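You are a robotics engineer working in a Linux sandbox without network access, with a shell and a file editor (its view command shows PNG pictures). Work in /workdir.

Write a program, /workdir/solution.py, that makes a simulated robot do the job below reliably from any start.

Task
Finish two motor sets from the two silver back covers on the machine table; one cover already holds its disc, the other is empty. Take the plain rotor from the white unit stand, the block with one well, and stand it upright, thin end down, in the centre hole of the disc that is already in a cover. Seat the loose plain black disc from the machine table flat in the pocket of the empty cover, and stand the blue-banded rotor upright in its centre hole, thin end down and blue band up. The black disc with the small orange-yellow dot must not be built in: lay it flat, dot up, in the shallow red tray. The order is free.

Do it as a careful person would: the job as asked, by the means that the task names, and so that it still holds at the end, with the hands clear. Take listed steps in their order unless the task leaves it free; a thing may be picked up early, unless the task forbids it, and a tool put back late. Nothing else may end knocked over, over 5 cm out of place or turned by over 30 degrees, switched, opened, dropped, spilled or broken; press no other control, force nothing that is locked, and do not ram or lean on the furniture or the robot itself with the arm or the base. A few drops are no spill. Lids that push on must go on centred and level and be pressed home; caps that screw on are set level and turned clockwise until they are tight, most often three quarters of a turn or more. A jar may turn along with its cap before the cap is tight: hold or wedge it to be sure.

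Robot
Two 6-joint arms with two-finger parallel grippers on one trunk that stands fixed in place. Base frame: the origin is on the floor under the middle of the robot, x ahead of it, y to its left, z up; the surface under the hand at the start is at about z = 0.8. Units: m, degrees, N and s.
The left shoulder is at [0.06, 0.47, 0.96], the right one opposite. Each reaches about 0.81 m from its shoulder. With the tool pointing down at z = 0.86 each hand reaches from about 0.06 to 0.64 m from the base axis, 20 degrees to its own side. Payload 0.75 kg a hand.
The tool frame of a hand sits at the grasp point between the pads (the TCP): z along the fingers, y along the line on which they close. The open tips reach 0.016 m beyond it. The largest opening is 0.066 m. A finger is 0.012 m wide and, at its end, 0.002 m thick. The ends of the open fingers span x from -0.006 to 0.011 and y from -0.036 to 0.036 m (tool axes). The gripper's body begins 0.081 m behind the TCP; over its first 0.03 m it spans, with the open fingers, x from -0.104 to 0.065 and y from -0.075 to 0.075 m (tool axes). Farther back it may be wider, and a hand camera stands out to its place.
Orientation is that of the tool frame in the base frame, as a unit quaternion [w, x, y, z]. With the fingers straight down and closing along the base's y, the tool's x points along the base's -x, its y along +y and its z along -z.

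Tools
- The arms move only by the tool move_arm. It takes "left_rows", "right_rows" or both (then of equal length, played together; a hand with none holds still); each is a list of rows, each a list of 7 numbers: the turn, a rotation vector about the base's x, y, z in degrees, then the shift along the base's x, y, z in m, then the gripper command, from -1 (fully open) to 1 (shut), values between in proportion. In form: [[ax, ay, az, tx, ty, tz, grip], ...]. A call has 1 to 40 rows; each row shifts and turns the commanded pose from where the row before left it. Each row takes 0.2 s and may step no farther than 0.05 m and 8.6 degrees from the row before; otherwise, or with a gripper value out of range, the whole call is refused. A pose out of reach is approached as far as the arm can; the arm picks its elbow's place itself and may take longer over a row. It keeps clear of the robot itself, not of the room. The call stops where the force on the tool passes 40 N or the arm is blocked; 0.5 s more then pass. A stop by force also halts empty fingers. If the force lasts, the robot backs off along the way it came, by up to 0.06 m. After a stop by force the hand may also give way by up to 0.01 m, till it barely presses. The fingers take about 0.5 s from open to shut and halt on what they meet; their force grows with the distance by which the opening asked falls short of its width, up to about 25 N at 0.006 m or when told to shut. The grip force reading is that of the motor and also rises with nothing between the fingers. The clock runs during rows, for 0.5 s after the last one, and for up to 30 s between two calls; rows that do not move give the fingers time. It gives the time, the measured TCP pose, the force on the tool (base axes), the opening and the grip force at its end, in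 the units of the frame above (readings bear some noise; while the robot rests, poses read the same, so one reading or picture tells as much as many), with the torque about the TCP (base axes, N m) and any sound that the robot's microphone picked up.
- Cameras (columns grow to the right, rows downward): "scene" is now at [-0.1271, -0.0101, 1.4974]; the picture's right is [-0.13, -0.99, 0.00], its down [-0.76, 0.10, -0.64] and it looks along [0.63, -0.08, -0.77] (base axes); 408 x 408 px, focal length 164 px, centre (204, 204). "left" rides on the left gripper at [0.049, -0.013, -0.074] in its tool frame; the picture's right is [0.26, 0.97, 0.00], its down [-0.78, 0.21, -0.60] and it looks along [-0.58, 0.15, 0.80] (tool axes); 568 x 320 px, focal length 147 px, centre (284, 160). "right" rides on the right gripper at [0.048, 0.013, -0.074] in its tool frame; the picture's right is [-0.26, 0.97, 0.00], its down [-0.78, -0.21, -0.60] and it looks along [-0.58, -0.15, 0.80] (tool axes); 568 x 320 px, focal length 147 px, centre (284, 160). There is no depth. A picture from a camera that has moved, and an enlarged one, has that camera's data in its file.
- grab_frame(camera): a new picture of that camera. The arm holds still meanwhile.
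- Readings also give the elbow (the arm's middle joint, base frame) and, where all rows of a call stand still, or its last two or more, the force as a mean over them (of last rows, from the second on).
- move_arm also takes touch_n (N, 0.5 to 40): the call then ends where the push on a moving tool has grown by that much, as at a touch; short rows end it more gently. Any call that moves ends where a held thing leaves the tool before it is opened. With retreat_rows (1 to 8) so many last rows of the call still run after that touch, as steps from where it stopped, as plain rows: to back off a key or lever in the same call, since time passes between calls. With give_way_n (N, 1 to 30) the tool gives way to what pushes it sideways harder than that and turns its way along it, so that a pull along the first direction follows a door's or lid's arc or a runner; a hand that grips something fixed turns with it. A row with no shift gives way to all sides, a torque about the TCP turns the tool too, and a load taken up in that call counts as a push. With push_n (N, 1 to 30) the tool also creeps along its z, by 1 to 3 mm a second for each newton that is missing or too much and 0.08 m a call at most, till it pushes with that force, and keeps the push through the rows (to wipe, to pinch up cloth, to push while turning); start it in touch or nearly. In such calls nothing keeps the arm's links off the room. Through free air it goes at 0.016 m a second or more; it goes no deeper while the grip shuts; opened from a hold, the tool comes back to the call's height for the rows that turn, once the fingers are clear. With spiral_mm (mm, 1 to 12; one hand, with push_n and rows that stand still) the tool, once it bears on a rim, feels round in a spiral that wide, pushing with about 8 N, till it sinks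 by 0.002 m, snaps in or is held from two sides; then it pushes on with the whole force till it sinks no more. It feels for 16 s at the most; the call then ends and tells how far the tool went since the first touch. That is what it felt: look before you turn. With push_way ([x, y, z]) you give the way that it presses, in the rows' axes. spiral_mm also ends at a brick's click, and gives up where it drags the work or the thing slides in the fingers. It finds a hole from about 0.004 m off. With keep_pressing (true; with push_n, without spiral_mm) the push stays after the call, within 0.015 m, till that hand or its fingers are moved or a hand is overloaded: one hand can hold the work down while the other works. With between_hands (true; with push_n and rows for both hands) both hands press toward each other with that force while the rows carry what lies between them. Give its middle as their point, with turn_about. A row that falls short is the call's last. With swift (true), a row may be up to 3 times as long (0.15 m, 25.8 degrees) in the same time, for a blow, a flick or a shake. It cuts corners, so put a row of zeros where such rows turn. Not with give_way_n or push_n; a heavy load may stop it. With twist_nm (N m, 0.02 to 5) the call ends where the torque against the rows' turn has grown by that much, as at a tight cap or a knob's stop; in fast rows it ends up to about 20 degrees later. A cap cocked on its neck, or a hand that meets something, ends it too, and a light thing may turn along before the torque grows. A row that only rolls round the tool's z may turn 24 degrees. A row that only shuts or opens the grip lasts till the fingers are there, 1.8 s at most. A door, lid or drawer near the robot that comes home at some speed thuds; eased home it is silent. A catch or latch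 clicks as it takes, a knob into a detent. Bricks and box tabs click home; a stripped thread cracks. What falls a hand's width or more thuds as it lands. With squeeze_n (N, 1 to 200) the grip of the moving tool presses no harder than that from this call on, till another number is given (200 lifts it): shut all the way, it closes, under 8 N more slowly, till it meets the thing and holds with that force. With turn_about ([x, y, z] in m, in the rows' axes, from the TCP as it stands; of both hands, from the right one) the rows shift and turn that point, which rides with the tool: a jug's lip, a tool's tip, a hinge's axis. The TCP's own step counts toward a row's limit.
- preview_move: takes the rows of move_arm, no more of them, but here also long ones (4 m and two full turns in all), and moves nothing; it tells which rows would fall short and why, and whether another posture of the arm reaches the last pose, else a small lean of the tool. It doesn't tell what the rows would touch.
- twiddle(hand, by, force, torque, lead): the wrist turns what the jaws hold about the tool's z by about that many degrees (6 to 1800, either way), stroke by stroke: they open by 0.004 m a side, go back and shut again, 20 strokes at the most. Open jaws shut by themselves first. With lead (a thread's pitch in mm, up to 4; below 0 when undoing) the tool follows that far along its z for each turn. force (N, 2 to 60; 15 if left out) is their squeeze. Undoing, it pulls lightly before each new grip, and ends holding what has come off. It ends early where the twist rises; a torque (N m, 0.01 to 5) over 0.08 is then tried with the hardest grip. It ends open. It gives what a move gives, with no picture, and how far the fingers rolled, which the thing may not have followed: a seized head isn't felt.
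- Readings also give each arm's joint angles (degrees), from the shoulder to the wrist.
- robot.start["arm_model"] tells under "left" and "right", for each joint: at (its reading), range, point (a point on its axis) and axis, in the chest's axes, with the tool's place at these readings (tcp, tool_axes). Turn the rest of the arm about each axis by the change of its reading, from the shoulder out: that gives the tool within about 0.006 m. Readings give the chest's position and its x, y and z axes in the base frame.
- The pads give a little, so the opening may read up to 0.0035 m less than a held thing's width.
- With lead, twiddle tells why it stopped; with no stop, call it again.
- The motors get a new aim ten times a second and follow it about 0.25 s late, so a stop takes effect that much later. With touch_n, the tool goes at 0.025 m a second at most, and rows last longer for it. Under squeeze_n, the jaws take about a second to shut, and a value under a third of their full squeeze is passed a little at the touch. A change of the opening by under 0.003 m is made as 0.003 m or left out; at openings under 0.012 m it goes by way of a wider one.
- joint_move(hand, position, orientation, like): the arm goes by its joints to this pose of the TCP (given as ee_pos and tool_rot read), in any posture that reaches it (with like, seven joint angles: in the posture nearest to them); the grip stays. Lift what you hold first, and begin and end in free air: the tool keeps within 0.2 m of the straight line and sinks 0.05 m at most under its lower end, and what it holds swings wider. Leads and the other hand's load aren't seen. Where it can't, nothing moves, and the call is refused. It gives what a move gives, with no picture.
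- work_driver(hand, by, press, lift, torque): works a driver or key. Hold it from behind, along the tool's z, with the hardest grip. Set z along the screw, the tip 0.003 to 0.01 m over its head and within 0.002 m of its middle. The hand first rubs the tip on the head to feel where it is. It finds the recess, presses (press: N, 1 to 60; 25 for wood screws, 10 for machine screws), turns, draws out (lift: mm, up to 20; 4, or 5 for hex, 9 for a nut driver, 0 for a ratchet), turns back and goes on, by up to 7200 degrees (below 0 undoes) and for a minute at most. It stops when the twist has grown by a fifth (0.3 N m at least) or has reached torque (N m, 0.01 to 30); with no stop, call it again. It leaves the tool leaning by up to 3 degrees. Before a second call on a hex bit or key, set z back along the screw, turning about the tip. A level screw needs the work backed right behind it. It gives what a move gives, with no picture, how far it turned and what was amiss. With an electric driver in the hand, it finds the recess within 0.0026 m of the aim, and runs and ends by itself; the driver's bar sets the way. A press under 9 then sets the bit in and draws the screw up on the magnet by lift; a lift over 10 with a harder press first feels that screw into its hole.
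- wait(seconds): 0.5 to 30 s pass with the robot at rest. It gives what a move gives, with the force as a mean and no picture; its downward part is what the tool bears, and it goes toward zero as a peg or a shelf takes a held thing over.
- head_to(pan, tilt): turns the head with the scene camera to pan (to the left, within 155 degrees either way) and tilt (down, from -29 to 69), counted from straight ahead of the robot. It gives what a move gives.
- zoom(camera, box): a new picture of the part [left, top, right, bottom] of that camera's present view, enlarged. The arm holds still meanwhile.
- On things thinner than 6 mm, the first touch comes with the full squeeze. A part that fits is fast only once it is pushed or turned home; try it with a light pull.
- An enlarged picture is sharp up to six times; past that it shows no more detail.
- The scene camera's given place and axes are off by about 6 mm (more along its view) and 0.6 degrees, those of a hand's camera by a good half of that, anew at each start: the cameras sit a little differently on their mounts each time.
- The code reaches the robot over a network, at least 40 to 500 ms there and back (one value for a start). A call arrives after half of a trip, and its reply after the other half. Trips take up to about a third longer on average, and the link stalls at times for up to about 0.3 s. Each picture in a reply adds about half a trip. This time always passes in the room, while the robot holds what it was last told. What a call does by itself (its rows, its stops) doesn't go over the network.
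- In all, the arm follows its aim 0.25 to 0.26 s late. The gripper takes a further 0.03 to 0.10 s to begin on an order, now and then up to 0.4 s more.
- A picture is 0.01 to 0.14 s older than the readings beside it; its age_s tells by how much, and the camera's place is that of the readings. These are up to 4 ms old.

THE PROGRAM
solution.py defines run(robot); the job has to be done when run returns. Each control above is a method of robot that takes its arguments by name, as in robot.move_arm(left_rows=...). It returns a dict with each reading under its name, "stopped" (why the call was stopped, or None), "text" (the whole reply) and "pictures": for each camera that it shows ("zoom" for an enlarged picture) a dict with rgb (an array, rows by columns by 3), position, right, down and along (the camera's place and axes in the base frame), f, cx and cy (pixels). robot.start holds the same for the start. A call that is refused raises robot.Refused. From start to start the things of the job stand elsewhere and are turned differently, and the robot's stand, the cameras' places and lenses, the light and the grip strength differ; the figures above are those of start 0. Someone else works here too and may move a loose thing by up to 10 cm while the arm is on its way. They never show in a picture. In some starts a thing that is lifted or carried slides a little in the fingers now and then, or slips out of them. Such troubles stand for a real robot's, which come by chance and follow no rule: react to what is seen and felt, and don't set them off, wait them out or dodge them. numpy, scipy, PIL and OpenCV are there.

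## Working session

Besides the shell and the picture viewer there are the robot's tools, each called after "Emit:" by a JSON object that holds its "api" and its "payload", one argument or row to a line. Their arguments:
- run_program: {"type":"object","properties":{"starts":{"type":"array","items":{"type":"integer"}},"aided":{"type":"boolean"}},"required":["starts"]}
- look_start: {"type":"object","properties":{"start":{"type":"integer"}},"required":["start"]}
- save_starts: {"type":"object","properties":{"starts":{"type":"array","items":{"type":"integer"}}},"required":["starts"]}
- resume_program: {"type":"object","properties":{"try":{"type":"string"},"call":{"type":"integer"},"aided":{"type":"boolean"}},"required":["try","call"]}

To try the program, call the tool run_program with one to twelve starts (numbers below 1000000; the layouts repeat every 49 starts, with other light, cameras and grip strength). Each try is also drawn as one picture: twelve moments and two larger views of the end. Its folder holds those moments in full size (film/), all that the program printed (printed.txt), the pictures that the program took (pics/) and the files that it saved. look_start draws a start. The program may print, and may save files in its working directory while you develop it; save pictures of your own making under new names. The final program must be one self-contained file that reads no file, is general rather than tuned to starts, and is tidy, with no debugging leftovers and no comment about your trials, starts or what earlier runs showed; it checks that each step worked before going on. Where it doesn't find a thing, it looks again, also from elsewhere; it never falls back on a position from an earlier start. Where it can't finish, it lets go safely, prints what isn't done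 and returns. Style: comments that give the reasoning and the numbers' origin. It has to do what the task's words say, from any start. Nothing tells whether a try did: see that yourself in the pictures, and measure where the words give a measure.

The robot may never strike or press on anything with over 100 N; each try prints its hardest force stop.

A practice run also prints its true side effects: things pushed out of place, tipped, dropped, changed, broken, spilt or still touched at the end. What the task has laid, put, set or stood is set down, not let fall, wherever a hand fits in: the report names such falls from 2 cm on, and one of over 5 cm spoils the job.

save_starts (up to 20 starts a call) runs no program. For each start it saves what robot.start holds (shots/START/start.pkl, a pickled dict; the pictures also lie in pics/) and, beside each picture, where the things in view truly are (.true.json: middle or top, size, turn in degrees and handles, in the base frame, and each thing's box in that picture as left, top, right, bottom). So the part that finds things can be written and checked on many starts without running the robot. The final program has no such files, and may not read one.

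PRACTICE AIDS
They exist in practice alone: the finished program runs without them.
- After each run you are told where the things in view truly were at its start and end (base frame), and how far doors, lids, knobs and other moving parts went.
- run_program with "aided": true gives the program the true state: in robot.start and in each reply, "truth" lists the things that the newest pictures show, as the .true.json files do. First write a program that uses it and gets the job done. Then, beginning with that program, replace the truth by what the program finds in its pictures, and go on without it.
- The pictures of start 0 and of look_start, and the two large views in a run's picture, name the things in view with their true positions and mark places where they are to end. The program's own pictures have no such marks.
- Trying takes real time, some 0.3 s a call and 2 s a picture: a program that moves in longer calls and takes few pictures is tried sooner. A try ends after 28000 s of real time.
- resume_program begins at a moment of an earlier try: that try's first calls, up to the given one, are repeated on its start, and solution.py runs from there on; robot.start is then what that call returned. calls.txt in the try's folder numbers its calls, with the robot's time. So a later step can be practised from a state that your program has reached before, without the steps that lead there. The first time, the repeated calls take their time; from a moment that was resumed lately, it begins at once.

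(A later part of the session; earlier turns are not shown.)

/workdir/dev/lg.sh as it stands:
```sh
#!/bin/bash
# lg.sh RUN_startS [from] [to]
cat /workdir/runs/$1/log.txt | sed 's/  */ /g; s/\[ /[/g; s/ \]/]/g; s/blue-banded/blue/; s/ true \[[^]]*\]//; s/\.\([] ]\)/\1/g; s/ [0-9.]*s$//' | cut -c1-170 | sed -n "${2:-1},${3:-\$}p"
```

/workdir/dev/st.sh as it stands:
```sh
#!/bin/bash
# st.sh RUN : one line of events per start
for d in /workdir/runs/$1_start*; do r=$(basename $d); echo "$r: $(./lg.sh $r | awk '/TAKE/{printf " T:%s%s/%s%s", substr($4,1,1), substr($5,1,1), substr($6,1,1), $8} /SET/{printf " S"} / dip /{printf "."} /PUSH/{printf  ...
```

Emit:
{"api": "run_program", "payload": {
  "starts": [24,25,26,27,28,29,30,31],
  "aided": true
}}

```text
start 24: the program ran to its end; ended at 241 s after 149 calls; force stops 0; side effects: none; picture: runs/031_start24/film.png
truly, at the start (base frame, m): rotor middle [0.477, 0.065, 0.912], turned -90.0 degrees; inertia disc bore top [0.415, 0.23, 0.798], turned -102.0 degrees; inertia disc middle [0.372, -0.163, 0.804], turned 57.0 degrees; back cover pocket top [0.484, -0.176, 0.813], turned -93.0 degrees; blue banded rotor middle [0.455, -0.252, 0.82], turned -90.0 degrees; inertia disc bore top [0.372, -0.163, 0.785], turned -120.0 degrees; test disc middle [0.318, 0.074, 0.806], turned -28.0 degrees; red reject tray top [0.718, -0.242, 0.803], turned 31.0 degrees; bench scale middle [0.41, -0.45, 0.809], turned -90.0 degrees; back cover middle [0.484, -0.176, 0.812], turned -91.0 degrees; bench scale tare button middle [0.324, -0.505, 0.819], slid to -0.0 (shut 0.0, open 0.002); arbor press ram middle [0.66, -0.45, 1.123], slid to 0.0 (shut 0.0, open 0.039); arbor press lever middle [0.666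, -0.495, 1.228], turned to -0.0 degrees (shut 0.0, open 90.0); top drawer middle [0.436, 0.626, 0.637], slid to 0.0 (shut 0.0, open 0.34); gauge measure button middle [0.345, -0.668, 0.842], slid to -0.0 (shut 0.0, open 0.004); red reject tray middle [0.718, -0.242, 0.815], turned 31.0 degrees
truly, at the end (base frame, m): rotor middle [0.415, 0.23, 0.88], turned 59.0 degrees; inertia disc bore top [0.415, 0.23, 0.798], turned -102.0 degrees; inertia disc middle [0.485, -0.177, 0.817], turned 37.0 degrees; back cover pocket top [0.485, -0.177, 0.813], turned -93.0 degrees; blue banded rotor middle [0.486, -0.176, 0.88], turned 72.0 degrees; inertia disc bore top [0.485, -0.177, 0.798], turned -140.0 degrees; test disc middle [0.697, -0.255, 0.81], turned -33.0 degrees; red reject tray top [0.718, -0.242, 0.803], turned 31.0 degrees; bench scale tare button middle [0.324, -0.505, 0.819], slid to -0.0 (shut 0.0, open 0.002); bench scale middle [0.41, -0.45, 0.809], turned -90.0 degrees; gauge measure button middle [0.345, -0.668, 0.842], slid to -0.0 (shut 0.0, open 0.004); inertia disc middle [0.415, 0.23, 0.817], turned -90.0 degrees; back cover middle [0.415, 0.23, 0.812], turned -90.0 degrees; gauge probe middle [0.4, -0.744, 0.955], slid to -0.0 (shut 0.0, open 0.06); arbor press ram middle [0.66, -0.45, 1.123], slid to 0.0 (shut 0.0, open 0.039); press power switch middle [0.576, 0.25, 0.844], turned to 90.0 degrees (shut 0.0, open 90.0)
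truly, parts that move: bench scale tare button slides from 0 (shut) to 2 (open) mm: -0 at the start, -0 to -0 on the way, -0 at the end; arbor press ram slides from 0 (shut) to 39 (open) mm: 0 at the start, 0 to 0 on the way, 0 at the end; arbor press lever turns from 0 (shut) to 90 (open) degrees: -0 at the start, -0 to -0 on the way, -0 at the end; top drawer slides from 0 (shut) to 340 (open) mm: 0 at the start, 0 to 0 on the way, 0 at the end; gauge measure button slides from 0 (shut) to 4 (open) mm: -0 at the start, -0 to -0 on the way, -0 at the end; gauge probe slides from 0 (shut) to 60 (open) mm: -0 at the start, -0 to -0 on the way, -0 at the end; press power switch turns from 0 (shut) to 90 (open) degrees: 90 at the start, 90 to 90 on the way, 90 at the end; index button slides from 0 (shut) to 4 (open) mm: -0 at the start, -0 to -0 on the way, -0 at the end

start 25: the program ran to its end; ended at 238 s after 151 calls; force stops 0; side effects: none; picture: runs/031_start25/film.png
truly, at the start (base frame, m): rotor middle [0.477, 0.065, 0.912], turned -90.0 degrees; inertia disc bore top [0.415, 0.23, 0.798], turned -102.0 degrees; inertia disc middle [0.329, -0.09, 0.804], turned -19.0 degrees; back cover pocket top [0.438, -0.088, 0.813], turned 99.0 degrees; blue banded rotor middle [0.455, -0.252, 0.82], turned -90.0 degrees; inertia disc bore top [0.329, -0.09, 0.785], turned 164.0 degrees; test disc middle [0.32, 0.029, 0.806], turned -113.0 degrees; red reject tray top [0.678, -0.213, 0.803], turned 6.0 degrees; white unit stand middle [0.477, 0.065, 0.834], turned -90.0 degrees; inertia disc middle [0.415, 0.23, 0.817], turned -90.0 degrees; back cover middle [0.415, 0.23, 0.812], turned -90.0 degrees; back cover middle [0.438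, -0.088, 0.812], turned 101.0 degrees; press power switch middle [0.576, 0.25, 0.844], turned to 90.0 degrees (shut 0.0, open 90.0); red emergency stop middle [0.615, 0.195, 0.858], slid to 0.0 (shut 0.0, open 0.008); counter reset button middle [0.572, 0.3, 0.839], slid to -0.0 (shut 0.0, open 0.004); green rack middle [0.595, 0.01, 0.811], turned -90.0 degrees
truly, at the end (base frame, m): rotor middle [0.416, 0.23, 0.88], turned -14.0 degrees; inertia disc bore top [0.415, 0.23, 0.798], turned -102.0 degrees; inertia disc middle [0.438, -0.088, 0.817], turned -34.0 degrees; back cover pocket top [0.438, -0.088, 0.813], turned 99.0 degrees; blue banded rotor middle [0.438, -0.087, 0.88], turned 83.0 degrees; inertia disc bore top [0.438, -0.088, 0.798], turned 149.0 degrees; test disc middle [0.653, -0.216, 0.81], turned 176.0 degrees; red reject tray top [0.678, -0.213, 0.803], turned 6.0 degrees; bench scale tare button middle [0.324, -0.505, 0.819], slid to -0.0 (shut 0.0, open 0.002); bench scale middle [0.41, -0.45, 0.809], turned -90.0 degrees; gauge measure button middle [0.345, -0.668, 0.842], slid to -0.0 (shut 0.0, open 0.004); inertia disc middle [0.415, 0.23, 0.817], turned -90.0 degrees; gauge probe middle [0.4, -0.744, 0.955], slid to -0.0 (shut 0.0, open 0.06); back cover middle [0.415, 0.23, 0.812], turned -90.0 degrees; arbor press ram middle [0.66, -0.45, 1.123], slid to 0.0 (shut 0.0, open 0.039); counter reset button middle [0.572, 0.3, 0.839], slid to -0.0 (shut 0.0, open 0.004)
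truly, parts that move: press power switch turns from 0 (shut) to 90 (open) degrees: 90 at the start, 90 to 90 on the way, 90 at the end; red emergency stop slides from 0 (shut) to 8 (open) mm: 0 at the start, 0 to 0 on the way, 0 at the end; counter reset button slides from 0 (shut) to 4 (open) mm: -0 at the start, -0 to -0 on the way, -0 at the end; bench scale tare button slides from 0 (shut) to 2 (open) mm: -0 at the start, -0 to -0 on the way, -0 at the end; gauge measure button slides from 0 (shut) to 4 (open) mm: -0 at the start, -0 to -0 on the way, -0 at the end; gauge probe slides from 0 (shut) to 60 (open) mm: -0 at the start, -0 to -0 on the way, -0 at the end; arbor press ram slides from 0 (shut) to 39 (open) mm: 0 at the start, 0 to 0 on the way, 0 at the end; index button slides from 0 (shut) to 4 (open) mm: -0 at the start, -0 to -0 on the way, -0 at the end

start 26: the program ran to its end; ended at 304 s after 158 calls; force stops 0; side effects: none; picture: runs/031_start26/film.png
truly, at the start (base frame, m): rotor middle [0.477, 0.065, 0.912], turned -90.0 degrees; inertia disc bore top [0.415, 0.23, 0.798], turned -102.0 degrees; inertia disc middle [0.325, -0.144, 0.804], turned 115.0 degrees; back cover pocket top [0.472, -0.067, 0.813], turned -20.0 degrees; blue banded rotor middle [0.455, -0.252, 0.82], turned -90.0 degrees; inertia disc bore top [0.325, -0.144, 0.785], turned -62.0 degrees; test disc middle [0.323, 0.097, 0.806], turned 42.0 degrees; red reject tray top [0.712, -0.23, 0.803], turned 16.0 degrees; inertia disc middle [0.415, 0.23, 0.817], turned -90.0 degrees; white unit stand middle [0.477, 0.065, 0.834], turned -90.0 degrees; back cover middle [0.415, 0.23, 0.812], turned -90.0 degrees; back cover middle [0.472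, -0.067, 0.812], turned -18.0 degrees; press power switch middle [0.576, 0.25, 0.844], turned to 90.0 degrees (shut 0.0, open 90.0); red emergency stop middle [0.615, 0.195, 0.858], slid to 0.0 (shut 0.0, open 0.008); counter reset button middle [0.572, 0.3, 0.839], slid to -0.0 (shut 0.0, open 0.004); green rack middle [0.595, 0.01, 0.811], turned -90.0 degrees
truly, at the end (base frame, m): rotor middle [0.416, 0.23, 0.88], turned -13.0 degrees; inertia disc bore top [0.415, 0.23, 0.798], turned -102.0 degrees; inertia disc middle [0.471, -0.066, 0.817], turned 117.0 degrees; back cover pocket top [0.471, -0.066, 0.813], turned -19.0 degrees; blue banded rotor middle [0.471, -0.065, 0.88], turned 83.0 degrees; inertia disc bore top [0.471, -0.066, 0.798], turned -60.0 degrees; test disc middle [0.69, -0.236, 0.81], turned 26.0 degrees; red reject tray top [0.712, -0.23, 0.803], turned 16.0 degrees; bench scale tare button middle [0.324, -0.505, 0.819], slid to -0.0 (shut 0.0, open 0.002); bench scale middle [0.41, -0.45, 0.809], turned -90.0 degrees; gauge measure button middle [0.345, -0.668, 0.842], slid to -0.0 (shut 0.0, open 0.004); index button middle [0.572, 0.45, 0.839], slid to -0.0 (shut 0.0, open 0.004); inertia disc middle [0.415, 0.23, 0.817], turned -90.0 degrees; back cover middle [0.415, 0.23, 0.812], turned -90.0 degrees; gauge probe middle [0.4, -0.744, 0.955], slid to -0.0 (shut 0.0, open 0.06); arbor press ram middle [0.66, -0.45, 1.123], slid to 0.0 (shut 0.0, open 0.039)
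truly, parts that move: press power switch turns from 0 (shut) to 90 (open) degrees: 90 at the start, 90 to 90 on the way, 90 at the end; red emergency stop slides from 0 (shut) to 8 (open) mm: 0 at the start, 0 to 0 on the way, 0 at the end; counter reset button slides from 0 (shut) to 4 (open) mm: -0 at the start, -0 to -0 on the way, -0 at the end; bench scale tare button slides from 0 (shut) to 2 (open) mm: -0 at the start, -0 to -0 on the way, -0 at the end; gauge measure button slides from 0 (shut) to 4 (open) mm: -0 at the start, -0 to -0 on the way, -0 at the end; index button slides from 0 (shut) to 4 (open) mm: -0 at the start, -0 to -0 on the way, -0 at the end; back button slides from 0 (shut) to 4 (open) mm: -0 at the start, -0 to -0 on the way, -0 at the end; gauge probe slides from 0 (shut) to 60 (open) mm: -0 at the start, -0 to -0 on the way, -0 at the end

start 27: the program ran to its end; ended at 267 s after 177 calls; force stops 0; side effects: none; picture: runs/031_start27/film.png
truly, at the start (base frame, m): rotor middle [0.477, 0.065, 0.912], turned -90.0 degrees; inertia disc bore top [0.415, 0.23, 0.798], turned -102.0 degrees; inertia disc middle [0.332, -0.169, 0.804], turned 161.0 degrees; back cover pocket top [0.45, -0.138, 0.813], turned -58.0 degrees; blue banded rotor middle [0.455, -0.252, 0.82], turned -90.0 degrees; inertia disc bore top [0.332, -0.169, 0.785], turned -16.0 degrees; test disc middle [0.361, 0.048, 0.806], turned -136.0 degrees; red reject tray top [0.61, -0.21, 0.803], turned -90.0 degrees; back cover middle [0.45, -0.138, 0.812], turned -56.0 degrees; white unit stand middle [0.477, 0.065, 0.834], turned -90.0 degrees; inertia disc middle [0.415, 0.23, 0.817], turned -90.0 degrees; back cover middle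 [0.415, 0.23, 0.812], turned -90.0 degrees; red reject tray middle [0.61, -0.21, 0.815], turned -90.0 degrees; bench scale middle [0.41, -0.45, 0.809], turned -90.0 degrees; press power switch middle [0.576, 0.25, 0.844], turned to 90.0 degrees (shut 0.0, open 90.0); red emergency stop middle [0.615, 0.195, 0.858], slid to 0.0 (shut 0.0, open 0.008)
truly, at the end (base frame, m): rotor middle [0.414, 0.229, 0.88], turned 81.0 degrees; inertia disc bore top [0.415, 0.23, 0.798], turned -102.0 degrees; inertia disc middle [0.451, -0.137, 0.817], turned 163.0 degrees; back cover pocket top [0.45, -0.137, 0.813], turned -58.0 degrees; blue banded rotor middle [0.451, -0.137, 0.88], turned 84.0 degrees; inertia disc bore top [0.451, -0.137, 0.798], turned -14.0 degrees; test disc middle [0.607, -0.211, 0.81], turned -134.0 degrees; red reject tray top [0.61, -0.21, 0.803], turned -90.0 degrees; bench scale tare button middle [0.324, -0.505, 0.819], slid to -0.0 (shut 0.0, open 0.002); bench scale middle [0.41, -0.45, 0.809], turned -90.0 degrees; gauge measure button middle [0.345, -0.668, 0.842], slid to -0.0 (shut 0.0, open 0.004); inertia disc middle [0.415, 0.23, 0.817], turned -90.0 degrees; gauge probe middle [0.4, -0.744, 0.955], slid to -0.0 (shut 0.0, open 0.06); back cover middle [0.415, 0.23, 0.812], turned -90.0 degrees; counter reset button middle [0.572, 0.3, 0.839], slid to -0.0 (shut 0.0, open 0.004); arbor press ram middle [0.66, -0.45, 1.123], slid to 0.0 (shut 0.0, open 0.039)
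truly, parts that move: press power switch turns from 0 (shut) to 90 (open) degrees: 90 at the start, 90 to 90 on the way, 90 at the end; red emergency stop slides from 0 (shut) to 8 (open) mm: 0 at the start, 0 to 0 on the way, 0 at the end; bench scale tare button slides from 0 (shut) to 2 (open) mm: -0 at the start, -0 to -0 on the way, -0 at the end; gauge measure button slides from 0 (shut) to 4 (open) mm: -0 at the start, -0 to -0 on the way, -0 at the end; gauge probe slides from 0 (shut) to 60 (open) mm: -0 at the start, -0 to -0 on the way, -0 at the end; arbor press ram slides from 0 (shut) to 39 (open) mm: 0 at the start, 0 to 0 on the way, 0 at the end; counter reset button slides from 0 (shut) to 4 (open) mm: -0 at the start, -0 to -0 on the way, -0 at the end; index button slides from 0 (shut) to 4 (open) mm: -0 at the start, -0 to -0 on the way, -0 at the end

start 28: the program ran to its end; ended at 319 s after 191 calls; force stops 0; side effects: none; picture: runs/031_start28/film.png
truly, at the start (base frame, m): rotor middle [0.527, 0.115, 0.912], turned -90.0 degrees; inertia disc bore top [0.465, 0.28, 0.798], turned -102.0 degrees; inertia disc middle [0.39, -0.111, 0.804], turned 40.0 degrees; back cover pocket top [0.489, -0.047, 0.813], turned -100.0 degrees; blue banded rotor middle [0.505, -0.203, 0.82], turned -90.0 degrees; inertia disc bore top [0.39, -0.111, 0.785], turned -137.0 degrees; test disc middle [0.412, 0.151, 0.806], turned -179.0 degrees; red reject tray top [0.719, -0.176, 0.803], turned -65.0 degrees; back cover middle [0.489, -0.047, 0.812], turned -98.0 degrees; white unit stand middle [0.527, 0.115, 0.834], turned -90.0 degrees; bench scale middle [0.46, -0.4, 0.809], turned -90.0 degrees; bench scale tare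 button middle [0.374, -0.455, 0.819], slid to -0.0 (shut 0.0, open 0.002); top drawer middle [0.486, 0.676, 0.637], slid to 0.0 (shut 0.0, open 0.34); back button middle [0.622, 0.45, 0.839], slid to -0.0 (shut 0.0, open 0.004); green rack middle [0.645, 0.06, 0.811], turned -90.0 degrees
truly, at the end (base frame, m): rotor middle [0.466, 0.279, 0.88], turned 176.0 degrees; inertia disc bore top [0.466, 0.28, 0.798], turned -102.0 degrees; inertia disc middle [0.49, -0.047, 0.817], turned 39.0 degrees; back cover pocket top [0.49, -0.046, 0.813], turned -99.0 degrees; blue banded rotor middle [0.49, -0.046, 0.88], turned 68.0 degrees; inertia disc bore top [0.49, -0.047, 0.798], turned -138.0 degrees; test disc middle [0.7, -0.184, 0.81], turned 137.0 degrees; red reject tray top [0.719, -0.176, 0.803], turned -65.0 degrees; bench scale tare button middle [0.374, -0.455, 0.819], slid to -0.0 (shut 0.0, open 0.002); bench scale middle [0.46, -0.4, 0.809], turned -90.0 degrees; gauge measure button middle [0.395, -0.618, 0.842], slid to -0.0 (shut 0.0, open 0.004); inertia disc middle [0.466, 0.28, 0.817], turned -90.0 degrees; back cover middle [0.465, 0.28, 0.812], turned -90.0 degrees; back button middle [0.622, 0.45, 0.839], slid to -0.0 (shut 0.0, open 0.004); press button middle [0.622, 0.4, 0.839], slid to -0.0 (shut 0.0, open 0.004); arbor press ram middle [0.71, -0.4, 1.123], slid to 0.0 (shut 0.0, open 0.039)
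truly, parts that move: bench scale tare button slides from 0 (shut) to 2 (open) mm: -0 at the start, -0 to -0 on the way, -0 at the end; top drawer slides from 0 (shut) to 340 (open) mm: 0 at the start, 0 to 0 on the way, 0 at the end; back button slides from 0 (shut) to 4 (open) mm: -0 at the start, -0 to -0 on the way, -0 at the end; gauge measure button slides from 0 (shut) to 4 (open) mm: -0 at the start, -0 to -0 on the way, -0 at the end; gauge probe slides from 0 (shut) to 60 (open) mm: -0 at the start, -0 to -0 on the way, -0 at the end; arbor press ram slides from 0 (shut) to 39 (open) mm: 0 at the start, 0 to 0 on the way, 0 at the end; gauge air valve turns from 0 (shut) to 90 (open) degrees: 0 at the start, 0 to 0 on the way, 0 at the end; arbor press lever turns from 0 (shut) to 90 (open) degrees: -0 at the start, -0 to -0 on the way, -0 at the end

start 29: the program ran to its end; ended at 269 s after 161 calls; force stops 0; side effects: none; picture: runs/031_start29/film.png
truly, at the start (base frame, m): rotor middle [0.477, 0.015, 0.912], turned -90.0 degrees; inertia disc bore top [0.415, 0.18, 0.798], turned -102.0 degrees; inertia disc middle [0.331, -0.178, 0.804], turned 62.0 degrees; back cover pocket top [0.454, -0.147, 0.813], turned 66.0 degrees; blue banded rotor middle [0.455, -0.303, 0.82], turned -90.0 degrees; inertia disc bore top [0.331, -0.178, 0.785], turned -115.0 degrees; test disc middle [0.31, -0.069, 0.806], turned -56.0 degrees; red reject tray top [0.643, -0.284, 0.803], turned 87.0 degrees; back cover middle [0.454, -0.147, 0.812], turned 68.0 degrees; index button middle [0.572, 0.4, 0.839], slid to -0.0 (shut 0.0, open 0.004); bench scale middle [0.41, -0.5, 0.809], turned -90.0 degrees; back button middle [0.572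, 0.35, 0.839], slid to -0.0 (shut 0.0, open 0.004); top drawer middle [0.436, 0.576, 0.637], slid to 0.0 (shut 0.0, open 0.34); white unit stand middle [0.477, 0.015, 0.834], turned -90.0 degrees; bench scale tare button middle [0.324, -0.555, 0.819], slid to -0.0 (shut 0.0, open 0.002); arbor press ram middle [0.66, -0.5, 1.123], slid to 0.0 (shut 0.0, open 0.039)
truly, at the end (base frame, m): rotor middle [0.416, 0.18, 0.88], turned -172.0 degrees; inertia disc bore top [0.415, 0.18, 0.798], turned -102.0 degrees; inertia disc middle [0.455, -0.147, 0.817], turned 61.0 degrees; back cover pocket top [0.454, -0.147, 0.813], turned 66.0 degrees; blue banded rotor middle [0.454, -0.146, 0.88], turned 83.0 degrees; inertia disc bore top [0.455, -0.147, 0.798], turned -116.0 degrees; test disc middle [0.641, -0.285, 0.81], turned -85.0 degrees; red reject tray top [0.643, -0.284, 0.803], turned 87.0 degrees; bench scale tare button middle [0.324, -0.555, 0.819], slid to -0.0 (shut 0.0, open 0.002); bench scale middle [0.41, -0.5, 0.809], turned -90.0 degrees; gauge measure button middle [0.345, -0.718, 0.842], slid to -0.0 (shut 0.0, open 0.004); arbor press ram middle [0.66, -0.5, 1.123], slid to 0.0 (shut 0.0, open 0.039); inertia disc middle [0.415, 0.18, 0.817], turned -90.0 degrees; back cover middle [0.415, 0.18, 0.812], turned -90.0 degrees; gauge probe middle [0.4, -0.794, 0.955], slid to -0.0 (shut 0.0, open 0.06); counter reset button middle [0.572, 0.25, 0.839], slid to -0.0 (shut 0.0, open 0.004)
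truly, parts that move: index button slides from 0 (shut) to 4 (open) mm: -0 at the start, -0 to -0 on the way, -0 at the end; back button slides from 0 (shut) to 4 (open) mm: -0 at the start, -0 to -0 on the way, -0 at the end; top drawer slides from 0 (shut) to 340 (open) mm: 0 at the start, 0 to 0 on the way, 0 at the end; bench scale tare button slides from 0 (shut) to 2 (open) mm: -0 at the start, -0 to -0 on the way, -0 at the end; arbor press ram slides from 0 (shut) to 39 (open) mm: 0 at the start, 0 to 0 on the way, 0 at the end; gauge measure button slides from 0 (shut) to 4 (open) mm: -0 at the start, -0 to -0 on the way, -0 at the end; gauge probe slides from 0 (shut) to 60 (open) mm: -0 at the start, -0 to -0 on the way, -0 at the end; press button slides from 0 (shut) to 4 (open) mm: -0 at the start, -0 to -0 on the way, -0 at the end

start 30: the program ran to its end; ended at 270 s after 168 calls; force stops 0; side effects: none; picture: runs/031_start30/film.png
truly, at the start (base frame, m): rotor middle [0.477, 0.065, 0.912], turned -90.0 degrees; inertia disc bore top [0.415, 0.23, 0.798], turned -102.0 degrees; inertia disc middle [0.335, -0.147, 0.804], turned 109.0 degrees; back cover pocket top [0.453, -0.146, 0.813], turned 76.0 degrees; blue banded rotor middle [0.455, -0.253, 0.82], turned -90.0 degrees; inertia disc bore top [0.335, -0.147, 0.785], turned -68.0 degrees; test disc middle [0.441, -0.047, 0.806], turned 12.0 degrees; red reject tray top [0.689, -0.28, 0.803], turned -161.0 degrees; back cover middle [0.453, -0.146, 0.812], turned 78.0 degrees; bench scale middle [0.41, -0.45, 0.809], turned -90.0 degrees; arbor press ram middle [0.66, -0.45, 1.123], slid to 0.0 (shut 0.0, open 0.039); bench scale tare button middle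 [0.324, -0.505, 0.819], slid to -0.0 (shut 0.0, open 0.002); red reject tray middle [0.689, -0.28, 0.815], turned -161.0 degrees; arbor press lever middle [0.666, -0.495, 1.228], turned to -0.0 degrees (shut 0.0, open 90.0); white unit stand middle [0.477, 0.065, 0.834], turned -90.0 degrees; top drawer middle [0.436, 0.626, 0.637], slid to 0.0 (shut 0.0, open 0.34)
truly, at the end (base frame, m): rotor middle [0.416, 0.23, 0.88], turned -179.0 degrees; inertia disc bore top [0.416, 0.23, 0.798], turned -102.0 degrees; inertia disc middle [0.452, -0.146, 0.817], turned 64.0 degrees; back cover pocket top [0.452, -0.146, 0.813], turned 76.0 degrees; blue banded rotor middle [0.452, -0.145, 0.88], turned 83.0 degrees; inertia disc bore top [0.452, -0.146, 0.798], turned -113.0 degrees; test disc middle [0.667, -0.288, 0.81], turned -30.0 degrees; red reject tray top [0.689, -0.28, 0.803], turned -161.0 degrees; bench scale tare button middle [0.324, -0.505, 0.819], slid to -0.0 (shut 0.0, open 0.002); bench scale middle [0.41, -0.45, 0.809], turned -90.0 degrees; gauge measure button middle [0.345, -0.668, 0.842], slid to -0.0 (shut 0.0, open 0.004); inertia disc middle [0.416, 0.23, 0.817], turned -90.0 degrees; gauge probe middle [0.4, -0.744, 0.955], slid to -0.0 (shut 0.0, open 0.06); back cover middle [0.415, 0.23, 0.812], turned -90.0 degrees; arbor press ram middle [0.66, -0.45, 1.123], slid to 0.0 (shut 0.0, open 0.039); counter reset button middle [0.572, 0.3, 0.839], slid to -0.0 (shut 0.0, open 0.004)
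truly, parts that move: arbor press ram slides from 0 (shut) to 39 (open) mm: 0 at the start, 0 to 0 on the way, 0 at the end; bench scale tare button slides from 0 (shut) to 2 (open) mm: -0 at the start, -0 to -0 on the way, -0 at the end; arbor press lever turns from 0 (shut) to 90 (open) degrees: -0 at the start, -0 to -0 on the way, -0 at the end; top drawer slides from 0 (shut) to 340 (open) mm: 0 at the start, 0 to 0 on the way, 0 at the end; gauge measure button slides from 0 (shut) to 4 (open) mm: -0 at the start, -0 to -0 on the way, -0 at the end; gauge probe slides from 0 (shut) to 60 (open) mm: -0 at the start, -0 to -0 on the way, -0 at the end; counter reset button slides from 0 (shut) to 4 (open) mm: -0 at the start, -0 to -0 on the way, -0 at the end; index button slides from 0 (shut) to 4 (open) mm: -0 at the start, -0 to -0 on the way, -0 at the end
the right camera does not show the plain disc where it should be

start 31: the program ran to its end; ended at 282 s after 181 calls; force stops 0; side effects: none; picture: runs/031_start31/film.png
truly, at the start (base frame, m): rotor middle [0.477, 0.065, 0.912], turned -90.0 degrees; inertia disc bore top [0.415, 0.23, 0.798], turned -102.0 degrees; inertia disc middle [0.33, -0.213, 0.804], turned 174.0 degrees; back cover pocket top [0.476, -0.158, 0.813], turned -90.0 degrees; blue banded rotor middle [0.455, -0.253, 0.82], turned -90.0 degrees; inertia disc bore top [0.33, -0.213, 0.785], turned -3.0 degrees; test disc middle [0.34, 0.119, 0.806], turned -151.0 degrees; red reject tray top [0.679, -0.245, 0.803], turned -117.0 degrees; back cover middle [0.476, -0.158, 0.812], turned -88.0 degrees; bench scale middle [0.41, -0.45, 0.809], turned -90.0 degrees; white unit stand middle [0.477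, 0.065, 0.834], turned -90.0 degrees; back button middle [0.572, 0.4, 0.839], slid to -0.0 (shut 0.0, open 0.004); bench scale tare button middle [0.324, -0.505, 0.819], slid to -0.0 (shut 0.0, open 0.002); arbor press ram middle [0.66, -0.45, 1.123], slid to 0.0 (shut 0.0, open 0.039); top drawer middle [0.436, 0.626, 0.637], slid to 0.0 (shut 0.0, open 0.34); green rack middle [0.595, 0.01, 0.811], turned -90.0 degrees
truly, at the end (base frame, m): rotor middle [0.415, 0.23, 0.88], turned 77.0 degrees; inertia disc bore top [0.415, 0.23, 0.798], turned -102.0 degrees; inertia disc middle [0.477, -0.157, 0.817], turned -172.0 degrees; back cover pocket top [0.477, -0.157, 0.813], turned -90.0 degrees; blue banded rotor middle [0.478, -0.157, 0.88], turned 46.0 degrees; inertia disc bore top [0.477, -0.157, 0.798], turned 11.0 degrees; test disc middle [0.676, -0.247, 0.81], turned 165.0 degrees; red reject tray top [0.679, -0.245, 0.803], turned -117.0 degrees; bench scale tare button middle [0.324, -0.505, 0.819], slid to -0.0 (shut 0.0, open 0.002); bench scale middle [0.41, -0.45, 0.809], turned -90.0 degrees; gauge measure button middle [0.345, -0.668, 0.842], slid to -0.0 (shut 0.0, open 0.004); inertia disc middle [0.415, 0.23, 0.817], turned -90.0 degrees; back cover middle [0.415, 0.23, 0.812], turned -90.0 degrees; gauge probe middle [0.4, -0.744, 0.955], slid to -0.0 (shut 0.0, open 0.06); arbor press ram middle [0.66, -0.45, 1.123], slid to 0.0 (shut 0.0, open 0.039); arbor press lever middle [0.666, -0.495, 1.228], turned to -0.0 degrees (shut 0.0, open 90.0)
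truly, parts that move: back button slides from 0 (shut) to 4 (open) mm: -0 at the start, -0 to -0 on the way, -0 at the end; bench scale tare button slides from 0 (shut) to 2 (open) mm: -0 at the start, -0 to -0 on the way, -0 at the end; arbor press ram slides from 0 (shut) to 39 (open) mm: 0 at the start, 0 to 0 on the way, 0 at the end; top drawer slides from 0 (shut) to 340 (open) mm: 0 at the start, 0 to 0 on the way, 0 at the end; gauge measure button slides from 0 (shut) to 4 (open) mm: -0 at the start, -0 to -0 on the way, -0 at the end; gauge probe slides from 0 (shut) to 60 (open) mm: -0 at the start, -0 to -0 on the way, -0 at the end; arbor press lever turns from 0 (shut) to 90 (open) degrees: -0 at the start, -0 to -0 on the way, -0 at the end; press button slides from 0 (shut) to 4 (open) mm: -0 at the start, -0 to -0 on the way, -0 at the end
the right camera does not show the blue-banded rotor where it should be
```

```bash
cd /workdir/dev; ./st.sh 031; for s in 24 25 26 27 28 29 30 31; do ./lg.sh 031_start$s | grep -E "FAIL f[0-9]+ sup|PRINT|DRAG|END" | cut -c1-110 | sed "s/^/$s /"; done
```

```text
031_start24:  | T:pr/l50 S.. T:pd/r5 S. T:dd/r35 S. T:br/r55 Sd.. |
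031_start25:  | T:pr/l45 S.. T:pd/r15 S. T:dd/r25 S. T:br/r60 Sd... |
031_start26:  | T:pr/l45 S... T:pd/r5 S. T:dd/r35 S. T:br/r55 Sd.. |
031_start27:  | T:pr/l45 S.. T:pd/r5 S... T:dd/r15 S. T:br/r60 Sd.. |
031_start28:  | T:pr/l45 S.. T:pd/r15 S.. T:dd/l15 ASIDE T:dd/r35 S.. T:br/r65 Sd.. |
031_start29:  | T:pr/l45 S.... T:pd/r5 S. T:dd/r15 S. T:br/r60 Sd.. |
031_start30:  | T:pr/l45 S.. T:pd/r5 ! | T:pd/r15 S.. T:dd/r15 S. T:br/r60 Sd... |
031_start31:  | T:pr/l45 S..... T:pd/r5 S. T:dd/r25 S. T:br/r60 ! | T:br/r55 S.. |
24  73.4 c36 v016 scene plain rotor HELD FAIL f1063 sup 0.36 n 20 sur 0.8 err [11 2.5 0.5] tilt 1.4/2
24  195.9 c114 DRAG [-30 -0 -0]
24  239.7 c149 END real 497 cpu 44
25  196.0 c118 DRAG [-26 -15 -0]
25  210.0 c126 v068 right filled cover FAIL f601 sup 0.48 n 16 sur 1.3 err [-3.5 2.1 0] tilt 0.1/0
25  210.0 c126 v070 right plain rotor FAIL f601 sup 0.26 n 24 sur 4.1 err [-3.6 1.9 0.3] tilt 0.1/0
25  236.7 c151 END real 481 cpu 45
26  83.4 c37 v016 scene plain rotor HELD FAIL f983 sup 0.40 n 20 sur 1.6 err [-3.7 2.2 -0.4] tilt 1.0/2
26  247.6 c124 DRAG [-45 -0 -0]
26  299.1 c158 END real 588 cpu 43
27  77.7 c38 v011 left plain rotor HELD FAIL f150 sup 0.50 n 53 sur 1.1 err [-3.4 -3.2 -0.3] tilt 0.8/3
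27  214.2 c134 DRAG [-45 -0 -0]
27  228.7 c140 v063 right filled cover FAIL f587 sup 0.45 n 14 sur 0.9 err [1.1 3.3 0] tilt 0.1/0
27  228.7 c140 v065 right plain rotor FAIL f587 sup 0.27 n 28 sur 3.9 err [1.9 4.4 -0.1] tilt 0.4/0
27  265.0 c177 END real 555 cpu 47
28  71.2 c35 v016 left blue rotor FAIL f882 sup 0.16 n 30 sur 1.5 err [3.9 1.5 0] tilt 90.0/90
28  270.9 c157 DRAG [-105 -0 -0]
28  317.8 c191 END real 637 cpu 44
29  79.6 c35 v015 left blue rotor FAIL f882 sup 0.06 n 12 sur 1.9 err [0.5 -3.7 0] tilt 90.0/90
29  225.0 c128 DRAG [-15 -0 -0]
29  239.1 c136 v074 right plain rotor FAIL f618 sup 0.19 n 13 sur 1.2 err [8.1 0.2 0.2] tilt 0.4/0
29  265.3 c161 END real 557 cpu 46
30  74.4 c34 v014 left blue rotor FAIL f881 sup 0.11 n 21 sur 2.1 err [-4.5 -8.5 0] tilt 90.0/90
30  117.0 c60 PRINT the right camera does not show the plain disc where it should be
30  224.9 c137 DRAG [-26 -15 -0]
30  239.3 c144 v082 right plain rotor FAIL f645 sup 0.22 n 21 sur 1.5 err [7.3 -4.8 0.4] tilt 0.3/0
30  268.2 c168 END real 549 cpu 44
31  73.2 c36 v016 scene plain rotor HELD FAIL f1047 sup 0.35 n 18 sur 2.1 err [0.5 7.8 -0.3] tilt 1.1/2
31  83.8 c46 v022 scene plain rotor HELD FAIL f1047 sup 0.35 n 19 sur 1.6 err [0.8 7.7 -0.1] tilt 0.9/3
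31  118.9 c64 v028 right blue rotor FAIL f539 sup 0.20 n 19 sur 2.5 err [54.5 10.5 0] tilt 90.0/90
31  206.7 c127 v064 right blue rotor FAIL f324 sup 0.21 n 40 sur 3.4 err [53.2 9.5 0] tilt 90.0/90
31  206.7 c128 v065 right blue rotor FAIL f242 sup 0.32 n 60 sur 2.5 err [53.2 9.5 0] tilt 90.0/90
31  206.7 c128 PRINT the right camera does not show the blue rotor where it should be
31  280.6 c181 END real 616 cpu 52
```

```bash
cd /workdir/dev; ./lg.sh 031_start31 | sed -n '/SET plain rotor/,/TAKE plain disc/p' | cut -c1-130; python3 -c "
import cv2,numpy as np
a=[cv2.imread('../runs/031_start%d/v%03d.png'%n) for n in ((31,16),(24,16),(26,16))]
cv2.imwrite('/tmp/m.png',np.hstack([cv2.resize(x,None,fx=1.3,fy=1.3) for x in a]))"
```

```text
 52.6 c25 SET plain rotor
 57.0 c26 line miss [0.2 0.6 1.7 0.2 -0.2] F [-4 2 -11] over 0.7
 57.0 c27 v007 left plain rotor HELD ok f150 sup 0.72 n 73 sur 1.4 err [-0.1 6.7 0.8] tilt 0.7/0
 59.8 c28 relieved q [29.7 33.1 76.2 47.1 81.1 -84.4] over -0.2 limit 10.7
 70.9 c30 travel left to [411.1 232.5 919.4] miss [-1.4 1.8 0.7 0.3 0.4 0.2] q [49.4 32.4 80.7 -31.6 94.4 131.5] zero [0.6 0.4 0.2
 70.9 c31 v008 left plain rotor HELD ok f150 sup 0.68 n 73 sur 2.0 err [-1.7 10.1 0.5] tilt 1.3/1
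 70.9 c32 v009 left filled cover ok f410 sup 0.80 n 32 sur 2.2 err [-1.3 9.3 -0.1] tilt 0.1/0
 70.9 c32 v010 left built-in disc ok f410 sup 1.00 n 40 sur 2.7 err [-1.1 7.4 0.3] tilt 0.1/0
 73.2 c33 line miss [-1.6 -0.1 0.4 0.2 0.3] F [3 -5 -9] over -0.9
 73.2 c34 v011 left plain rotor HELD ok f150 sup 0.60 n 64 sur 1.4 err [-0.4 8.4 0.4] tilt 1.3/2
 73.2 c35 v012 left filled cover ok f446 sup 0.90 n 37 sur 1.3 err [-0.8 6.4 -0.1] tilt 0.1/0
 73.2 c35 v013 left built-in disc ok f446 sup 0.97 n 29 sur 1.5 err [-0.8 6.1 0.4] tilt 0.1/0
 73.2 c36 v014 scene filled cover ok f1047 sup 0.76 n 41 sur 1.3 err [0 6.3 -0.1] tilt 0.2/0
 73.2 c36 v015 scene built-in disc ok f1047 sup 1.00 n 16 sur 1.8 err [0.1 6.2 0.3] tilt 0.1/0
 73.2 c36 v016 scene plain rotor HELD FAIL f1047 sup 0.35 n 18 sur 2.1 err [0.5 7.8 -0.3] tilt 1.1/2
 75.5 c37 edge miss [-1.5 0.9 -1.2 -0.9 0.7] F [-8 10 -11]
 76.9 c38 edge miss [0.6 -0.6 2.8 -1.6 -0.6] F [2 -2 -8]
 78.3 c39 edge miss [-0.4 0.2 -0.7 -1.3 -0.2] F [-2 1 -10]
 79.7 c40 dip miss [-0.2 0.3 3.8 -0.8 0.1] F [0 0 -7]
 81.1 c41 dip miss [-0.5 0.6 5.1 -0.7 0.2] F [0 0 -6]
 82.5 c42 dip miss [-0.3 1.5 8.1 -0.3 0.2] F [2 -5 -1]
 83.8 c43 line miss [0.5 1 -0.3 0.1 0] F [3 -3 -9] over -0.9
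 83.8 c44 v017 left plain rotor HELD ok f152 sup 0.64 n 67 sur 1.1 err [0.9 8.3 0.3] tilt 0.9/3
 83.8 c45 v018 left filled cover ok f488 sup 0.88 n 38 sur 0.8 err [0 6.1 -0.1] tilt 0.2/0
 83.8 c45 v019 left built-in disc ok f488 sup 1.00 n 31 sur 1.0 err [0.1 5.9 0.4] tilt 0.1/0
 83.8 c46 v020 scene filled cover ok f1047 sup 0.80 n 44 sur 1.2 err [0.1 5.8 -0.1] tilt 0.2/0
 83.8 c46 v021 scene built-in disc ok f1047 sup 1.00 n 19 sur 1.6 err [0 5.8 0.3] tilt 0.1/0
 83.8 c46 v022 scene plain rotor HELD FAIL f1047 sup 0.35 n 19 sur 1.6 err [0.8 7.7 -0.1] tilt 0.9/3
 86.1 c47 edge miss [0.1 0.6 1 0.6 -1.5] F [2 -1 -10]
 87.5 c48 dip miss [-1.1 1.7 1.1 1.4 -0.8] F [-6 9 -11]
 88.8 c49 edge miss [-0.6 1 0.7 1 -0.8] F [2 -2 -8]
 90.2 c50 edge miss [-0.6 -0.2 0.6 0.8 -1.4] F [-5 7 -10]
 91.6 c51 edge miss [-0.4 -0.4 0.7 0.7 -1.5] F [1 -1 -9]
 93.0 c52 edge miss [-0.1 -0.5 1 0.7 -1.6] F [-5 6 -10]
 94.4 c53 edge miss [0.4 -0.2 1.3 0.6 -1.5] F [-2 1 -9]
 95.8 c54 dip miss [-0.8 1.2 -0.4 1.7 -0.6] F [1 -2 -9]
 97.8 c55 line miss [-0.3 -0.2 3 0.8 -0.1] F [9 -13 -2] over -0.7
 99.2 c56 jaws 54 -> 53.6
 102.5 c57 line miss [1.6 0.5 -0.8 0 -0.1] F [2 -3 -1] over -3.2
 102.5 c58 v023 left filled cover ok f195 sup 0.81 n 43 sur 1.4 err [0.5 6.8 -0.1] tilt 0.2/0
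 102.5 c58 v024 left built-in disc ok f195 sup 0.90 n 19 sur 1.3 err [0.5 6.9 0.2] tilt 0.1/0
 102.5 c58 v025 left plain rotor ok f195 sup 0.57 n 75 sur 2.3 err [0.4 7.2 0.3] tilt 0.4/0
 102.5 c59 v026 left plain rotor ok f294 sup 0.62 n 82 sur 1.8 err [0.3 7.3 0.3] tilt 0.5/0
 112.3 c60 travel left to [330 440 1040] miss [0.5 -1 -2.7 0 0.3 -0] q [5.9 -16.8 111.9 4.6 83.7 6.2] zero [0.6 0.8 -0.6 -4.6 1.3 
 112.3 c60 TAKE plain disc right lean 5
```

View /tmp/m.png

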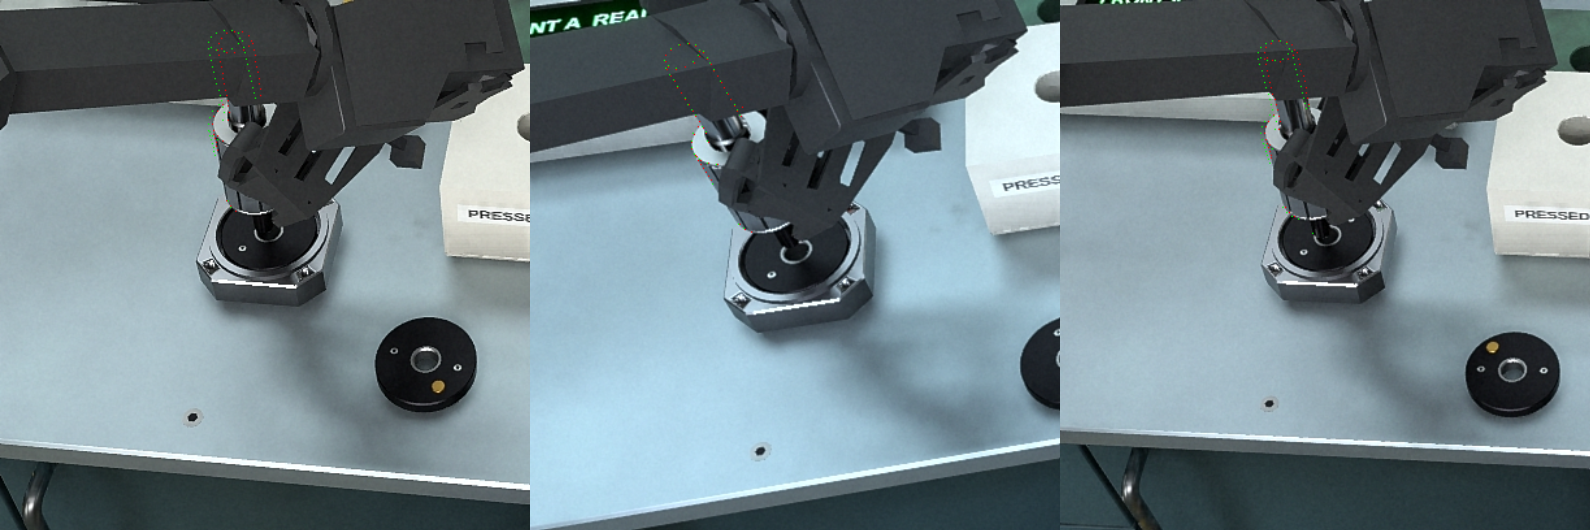

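```bash
cd /workdir/dev; cat > ins.sh <<'E'
#!/bin/bash
for d in "$@"; do r=$(basename $d); [ -f $d/log.txt ] && ./lg.sh $r | awk -v r=$r 'function out(){if(on&&m!="")print r,n,q,m; on=0} /TAKE|STOCK|PRINT/{out()} /SET .*rotor/{out();on=1;n=$4;m="";q=""} on&&/ travel /&&q==""{s=$0; sub(/.* q /,"",s); sub(/ zero.*/,"",s); q=s} on&&/scene .*rotor HELD/{m=m ($8=="ok"?" H":" h")} on&&/ dip /{m=m "."} END{out()}'; done
E
chmod +x ins.sh; ./ins.sh ../runs/02[4-6]_* ../runs/031_* | sort -k2,2 -s | sed 's/_start/:/' | awk '{printf "%s | ", $0} NR%2==0{print ""}'
```

```text
024:10 blue [24.5 23 103 69.2 53.3 -112.6]  H | 024:7 blue [29.4 35.9 87.5 88.9 40.5 -113.8]  H | 
024:8 blue [20.6 29.6 96.1 74.7 58.3 -116.1]  H | 024:9 blue [28.7 26.2 98 69.9 48.8 -109.4]  H | 
025:11 blue [29.8 32.5 91.9 92.3 39.2 -113.9]  H... | 025:12 blue [31.8 29 96.8 89.4 36.7 -109.5]  H.. | 
025:13 blue [24.8 24.2 100 67.4 51.8 -106.9]  H.. | 025:14 blue [21.3 22.7 104.6 67.9 53.7 -115.7]  H... | 
025:15 blue [33.1 25.3 102.9 85.1 37.3 -113.9]  H.. | 025:8 blue [23.9 23.6 106.3 88 43.9 -118.8]  H.. | 
026:16 blue [28.9 26.5 95.6 73.5 50.8 -105.3]  H.. | 026:17 blue [19.5 25.7 98.3 68 57.4 -109.4]  H.. | 
026:18 blue [29.8 32.8 92.1 88 43.6 -109.6]  H.. | 026:19 blue [24.6 28.9 99.5 82.1 55.4 -116.6]  H... | 
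026:20 blue [26.3 26.2 100 94.8 41.9 -114.1]  H... H... H... H... H... H... | 026:20 blue [26 23.5 103.6 100.8 41.7 -121]  H... H... H... | 
026:20 blue [25.7 24.8 104.2 102.4 42.6 -123]  H.. | 026:21 blue [15.6 26.9 99.8 76 59.6 -115.8]  H... | 
026:23 blue [35.6 34 81 68.1 47.3 -94.5]  H.. | 031:24 blue [15.4 27.3 95.8 69.2 58.8 -109.8]  H.. | 
031:25 blue [28.7 27.8 98.8 78.6 50.9 -113.9]  H... | 031:26 blue [30.1 33.1 85.2 66.6 51.1 -102.7]  H.. | 
031:27 blue [21 26.9 100.1 76.8 58.7 -118.5]  H.. | 031:28 blue [32.2 32.9 92.7 94.3 39.2 -113.3]  H.. | 
031:29 blue [21.4 27.6 100 71.1 59.3 -115.3]  H.. | 031:30 blue [19.8 26.7 101 75.8 59 -118]  H... | 
031:31 blue [19.1 28.6 94.3 65.4 59.2 -107.2]  H.. | 024:10 plain [49.8 34.4 78 -35.9 97.3 129.3]  h | 
024:7 plain [11.5 20.9 104.1 60.3 60.6 -109.9]  H | 024:8 plain [50.6 36 76.4 -39.7 99.3 131.1]  h | 
024:9 plain [48.8 32.2 80 -31.6 93.8 129.1]  h | 024:9 plain [11.5 13.8 115.1 66.7 57.4 -117.9]  H | 
025:11 plain [13.3 20.4 99.8 52.2 60.5 -106]  H.. | 025:12 plain [13.1 14.5 115.3 63.5 57.9 -121.3]  H... | 
025:13 plain [22.8 15.8 109 57.7 50.8 -103.6]  H... | 025:14 plain [13.3 13.4 116.6 64.9 55.9 -117.6]  H.. | 
025:15 plain [42.1 31.8 81 -27.6 99.8 137.3]  H.... | 025:8 plain [50.8 36.6 76 -39.7 99.8 131.1]  h... | 
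026:16 plain [42.6 31 82.4 -29.2 97.1 137.2]  H.. | 026:17 plain [51.3 33.8 77.9 -38 96.6 132.1]  h.. | 
026:18 plain [11.1 21 102.7 62.4 60.8 -110]  H... | 026:19 plain [5.9 12.8 114.5 58.2 62.4 -116.8]  H.. | 
026:20 plain [12.1 13 115.9 67 56.7 -119.3]  H.. | 026:21 plain [22.7 16.2 107.9 56.7 52.8 -104.6]  H.. | 
026:22 plain [12 20.7 102.2 59.7 59.7 -112.6]  H.. | 026:23 plain [46 33.5 80.9 -37.1 98.9 134.2]  H.. | 
031:24 plain [50.4 36.7 75.7 -39 101.6 128.8]  h.. | 031:25 plain [51.8 34.3 77.5 -38.5 95.7 132.2]  H.. | 
031:26 plain [49.8 33.2 79 -33.6 95.9 132.7]  h... | 031:27 plain [51.1 35.6 75.9 -37.8 99 131.8]  H.. | 
031:28 plain [6.5 19.6 103.3 52.2 64.2 -113.4]  H.. | 031:29 plain [22.7 16.5 107.9 55.9 53.7 -105]  H.... | 
031:30 plain [16.6 13.8 112.7 52.2 55.5 -109.1]  H.. | 031:31 plain [49.4 32.4 80.7 -31.6 94.4 131.5]  h... h.. | 
```

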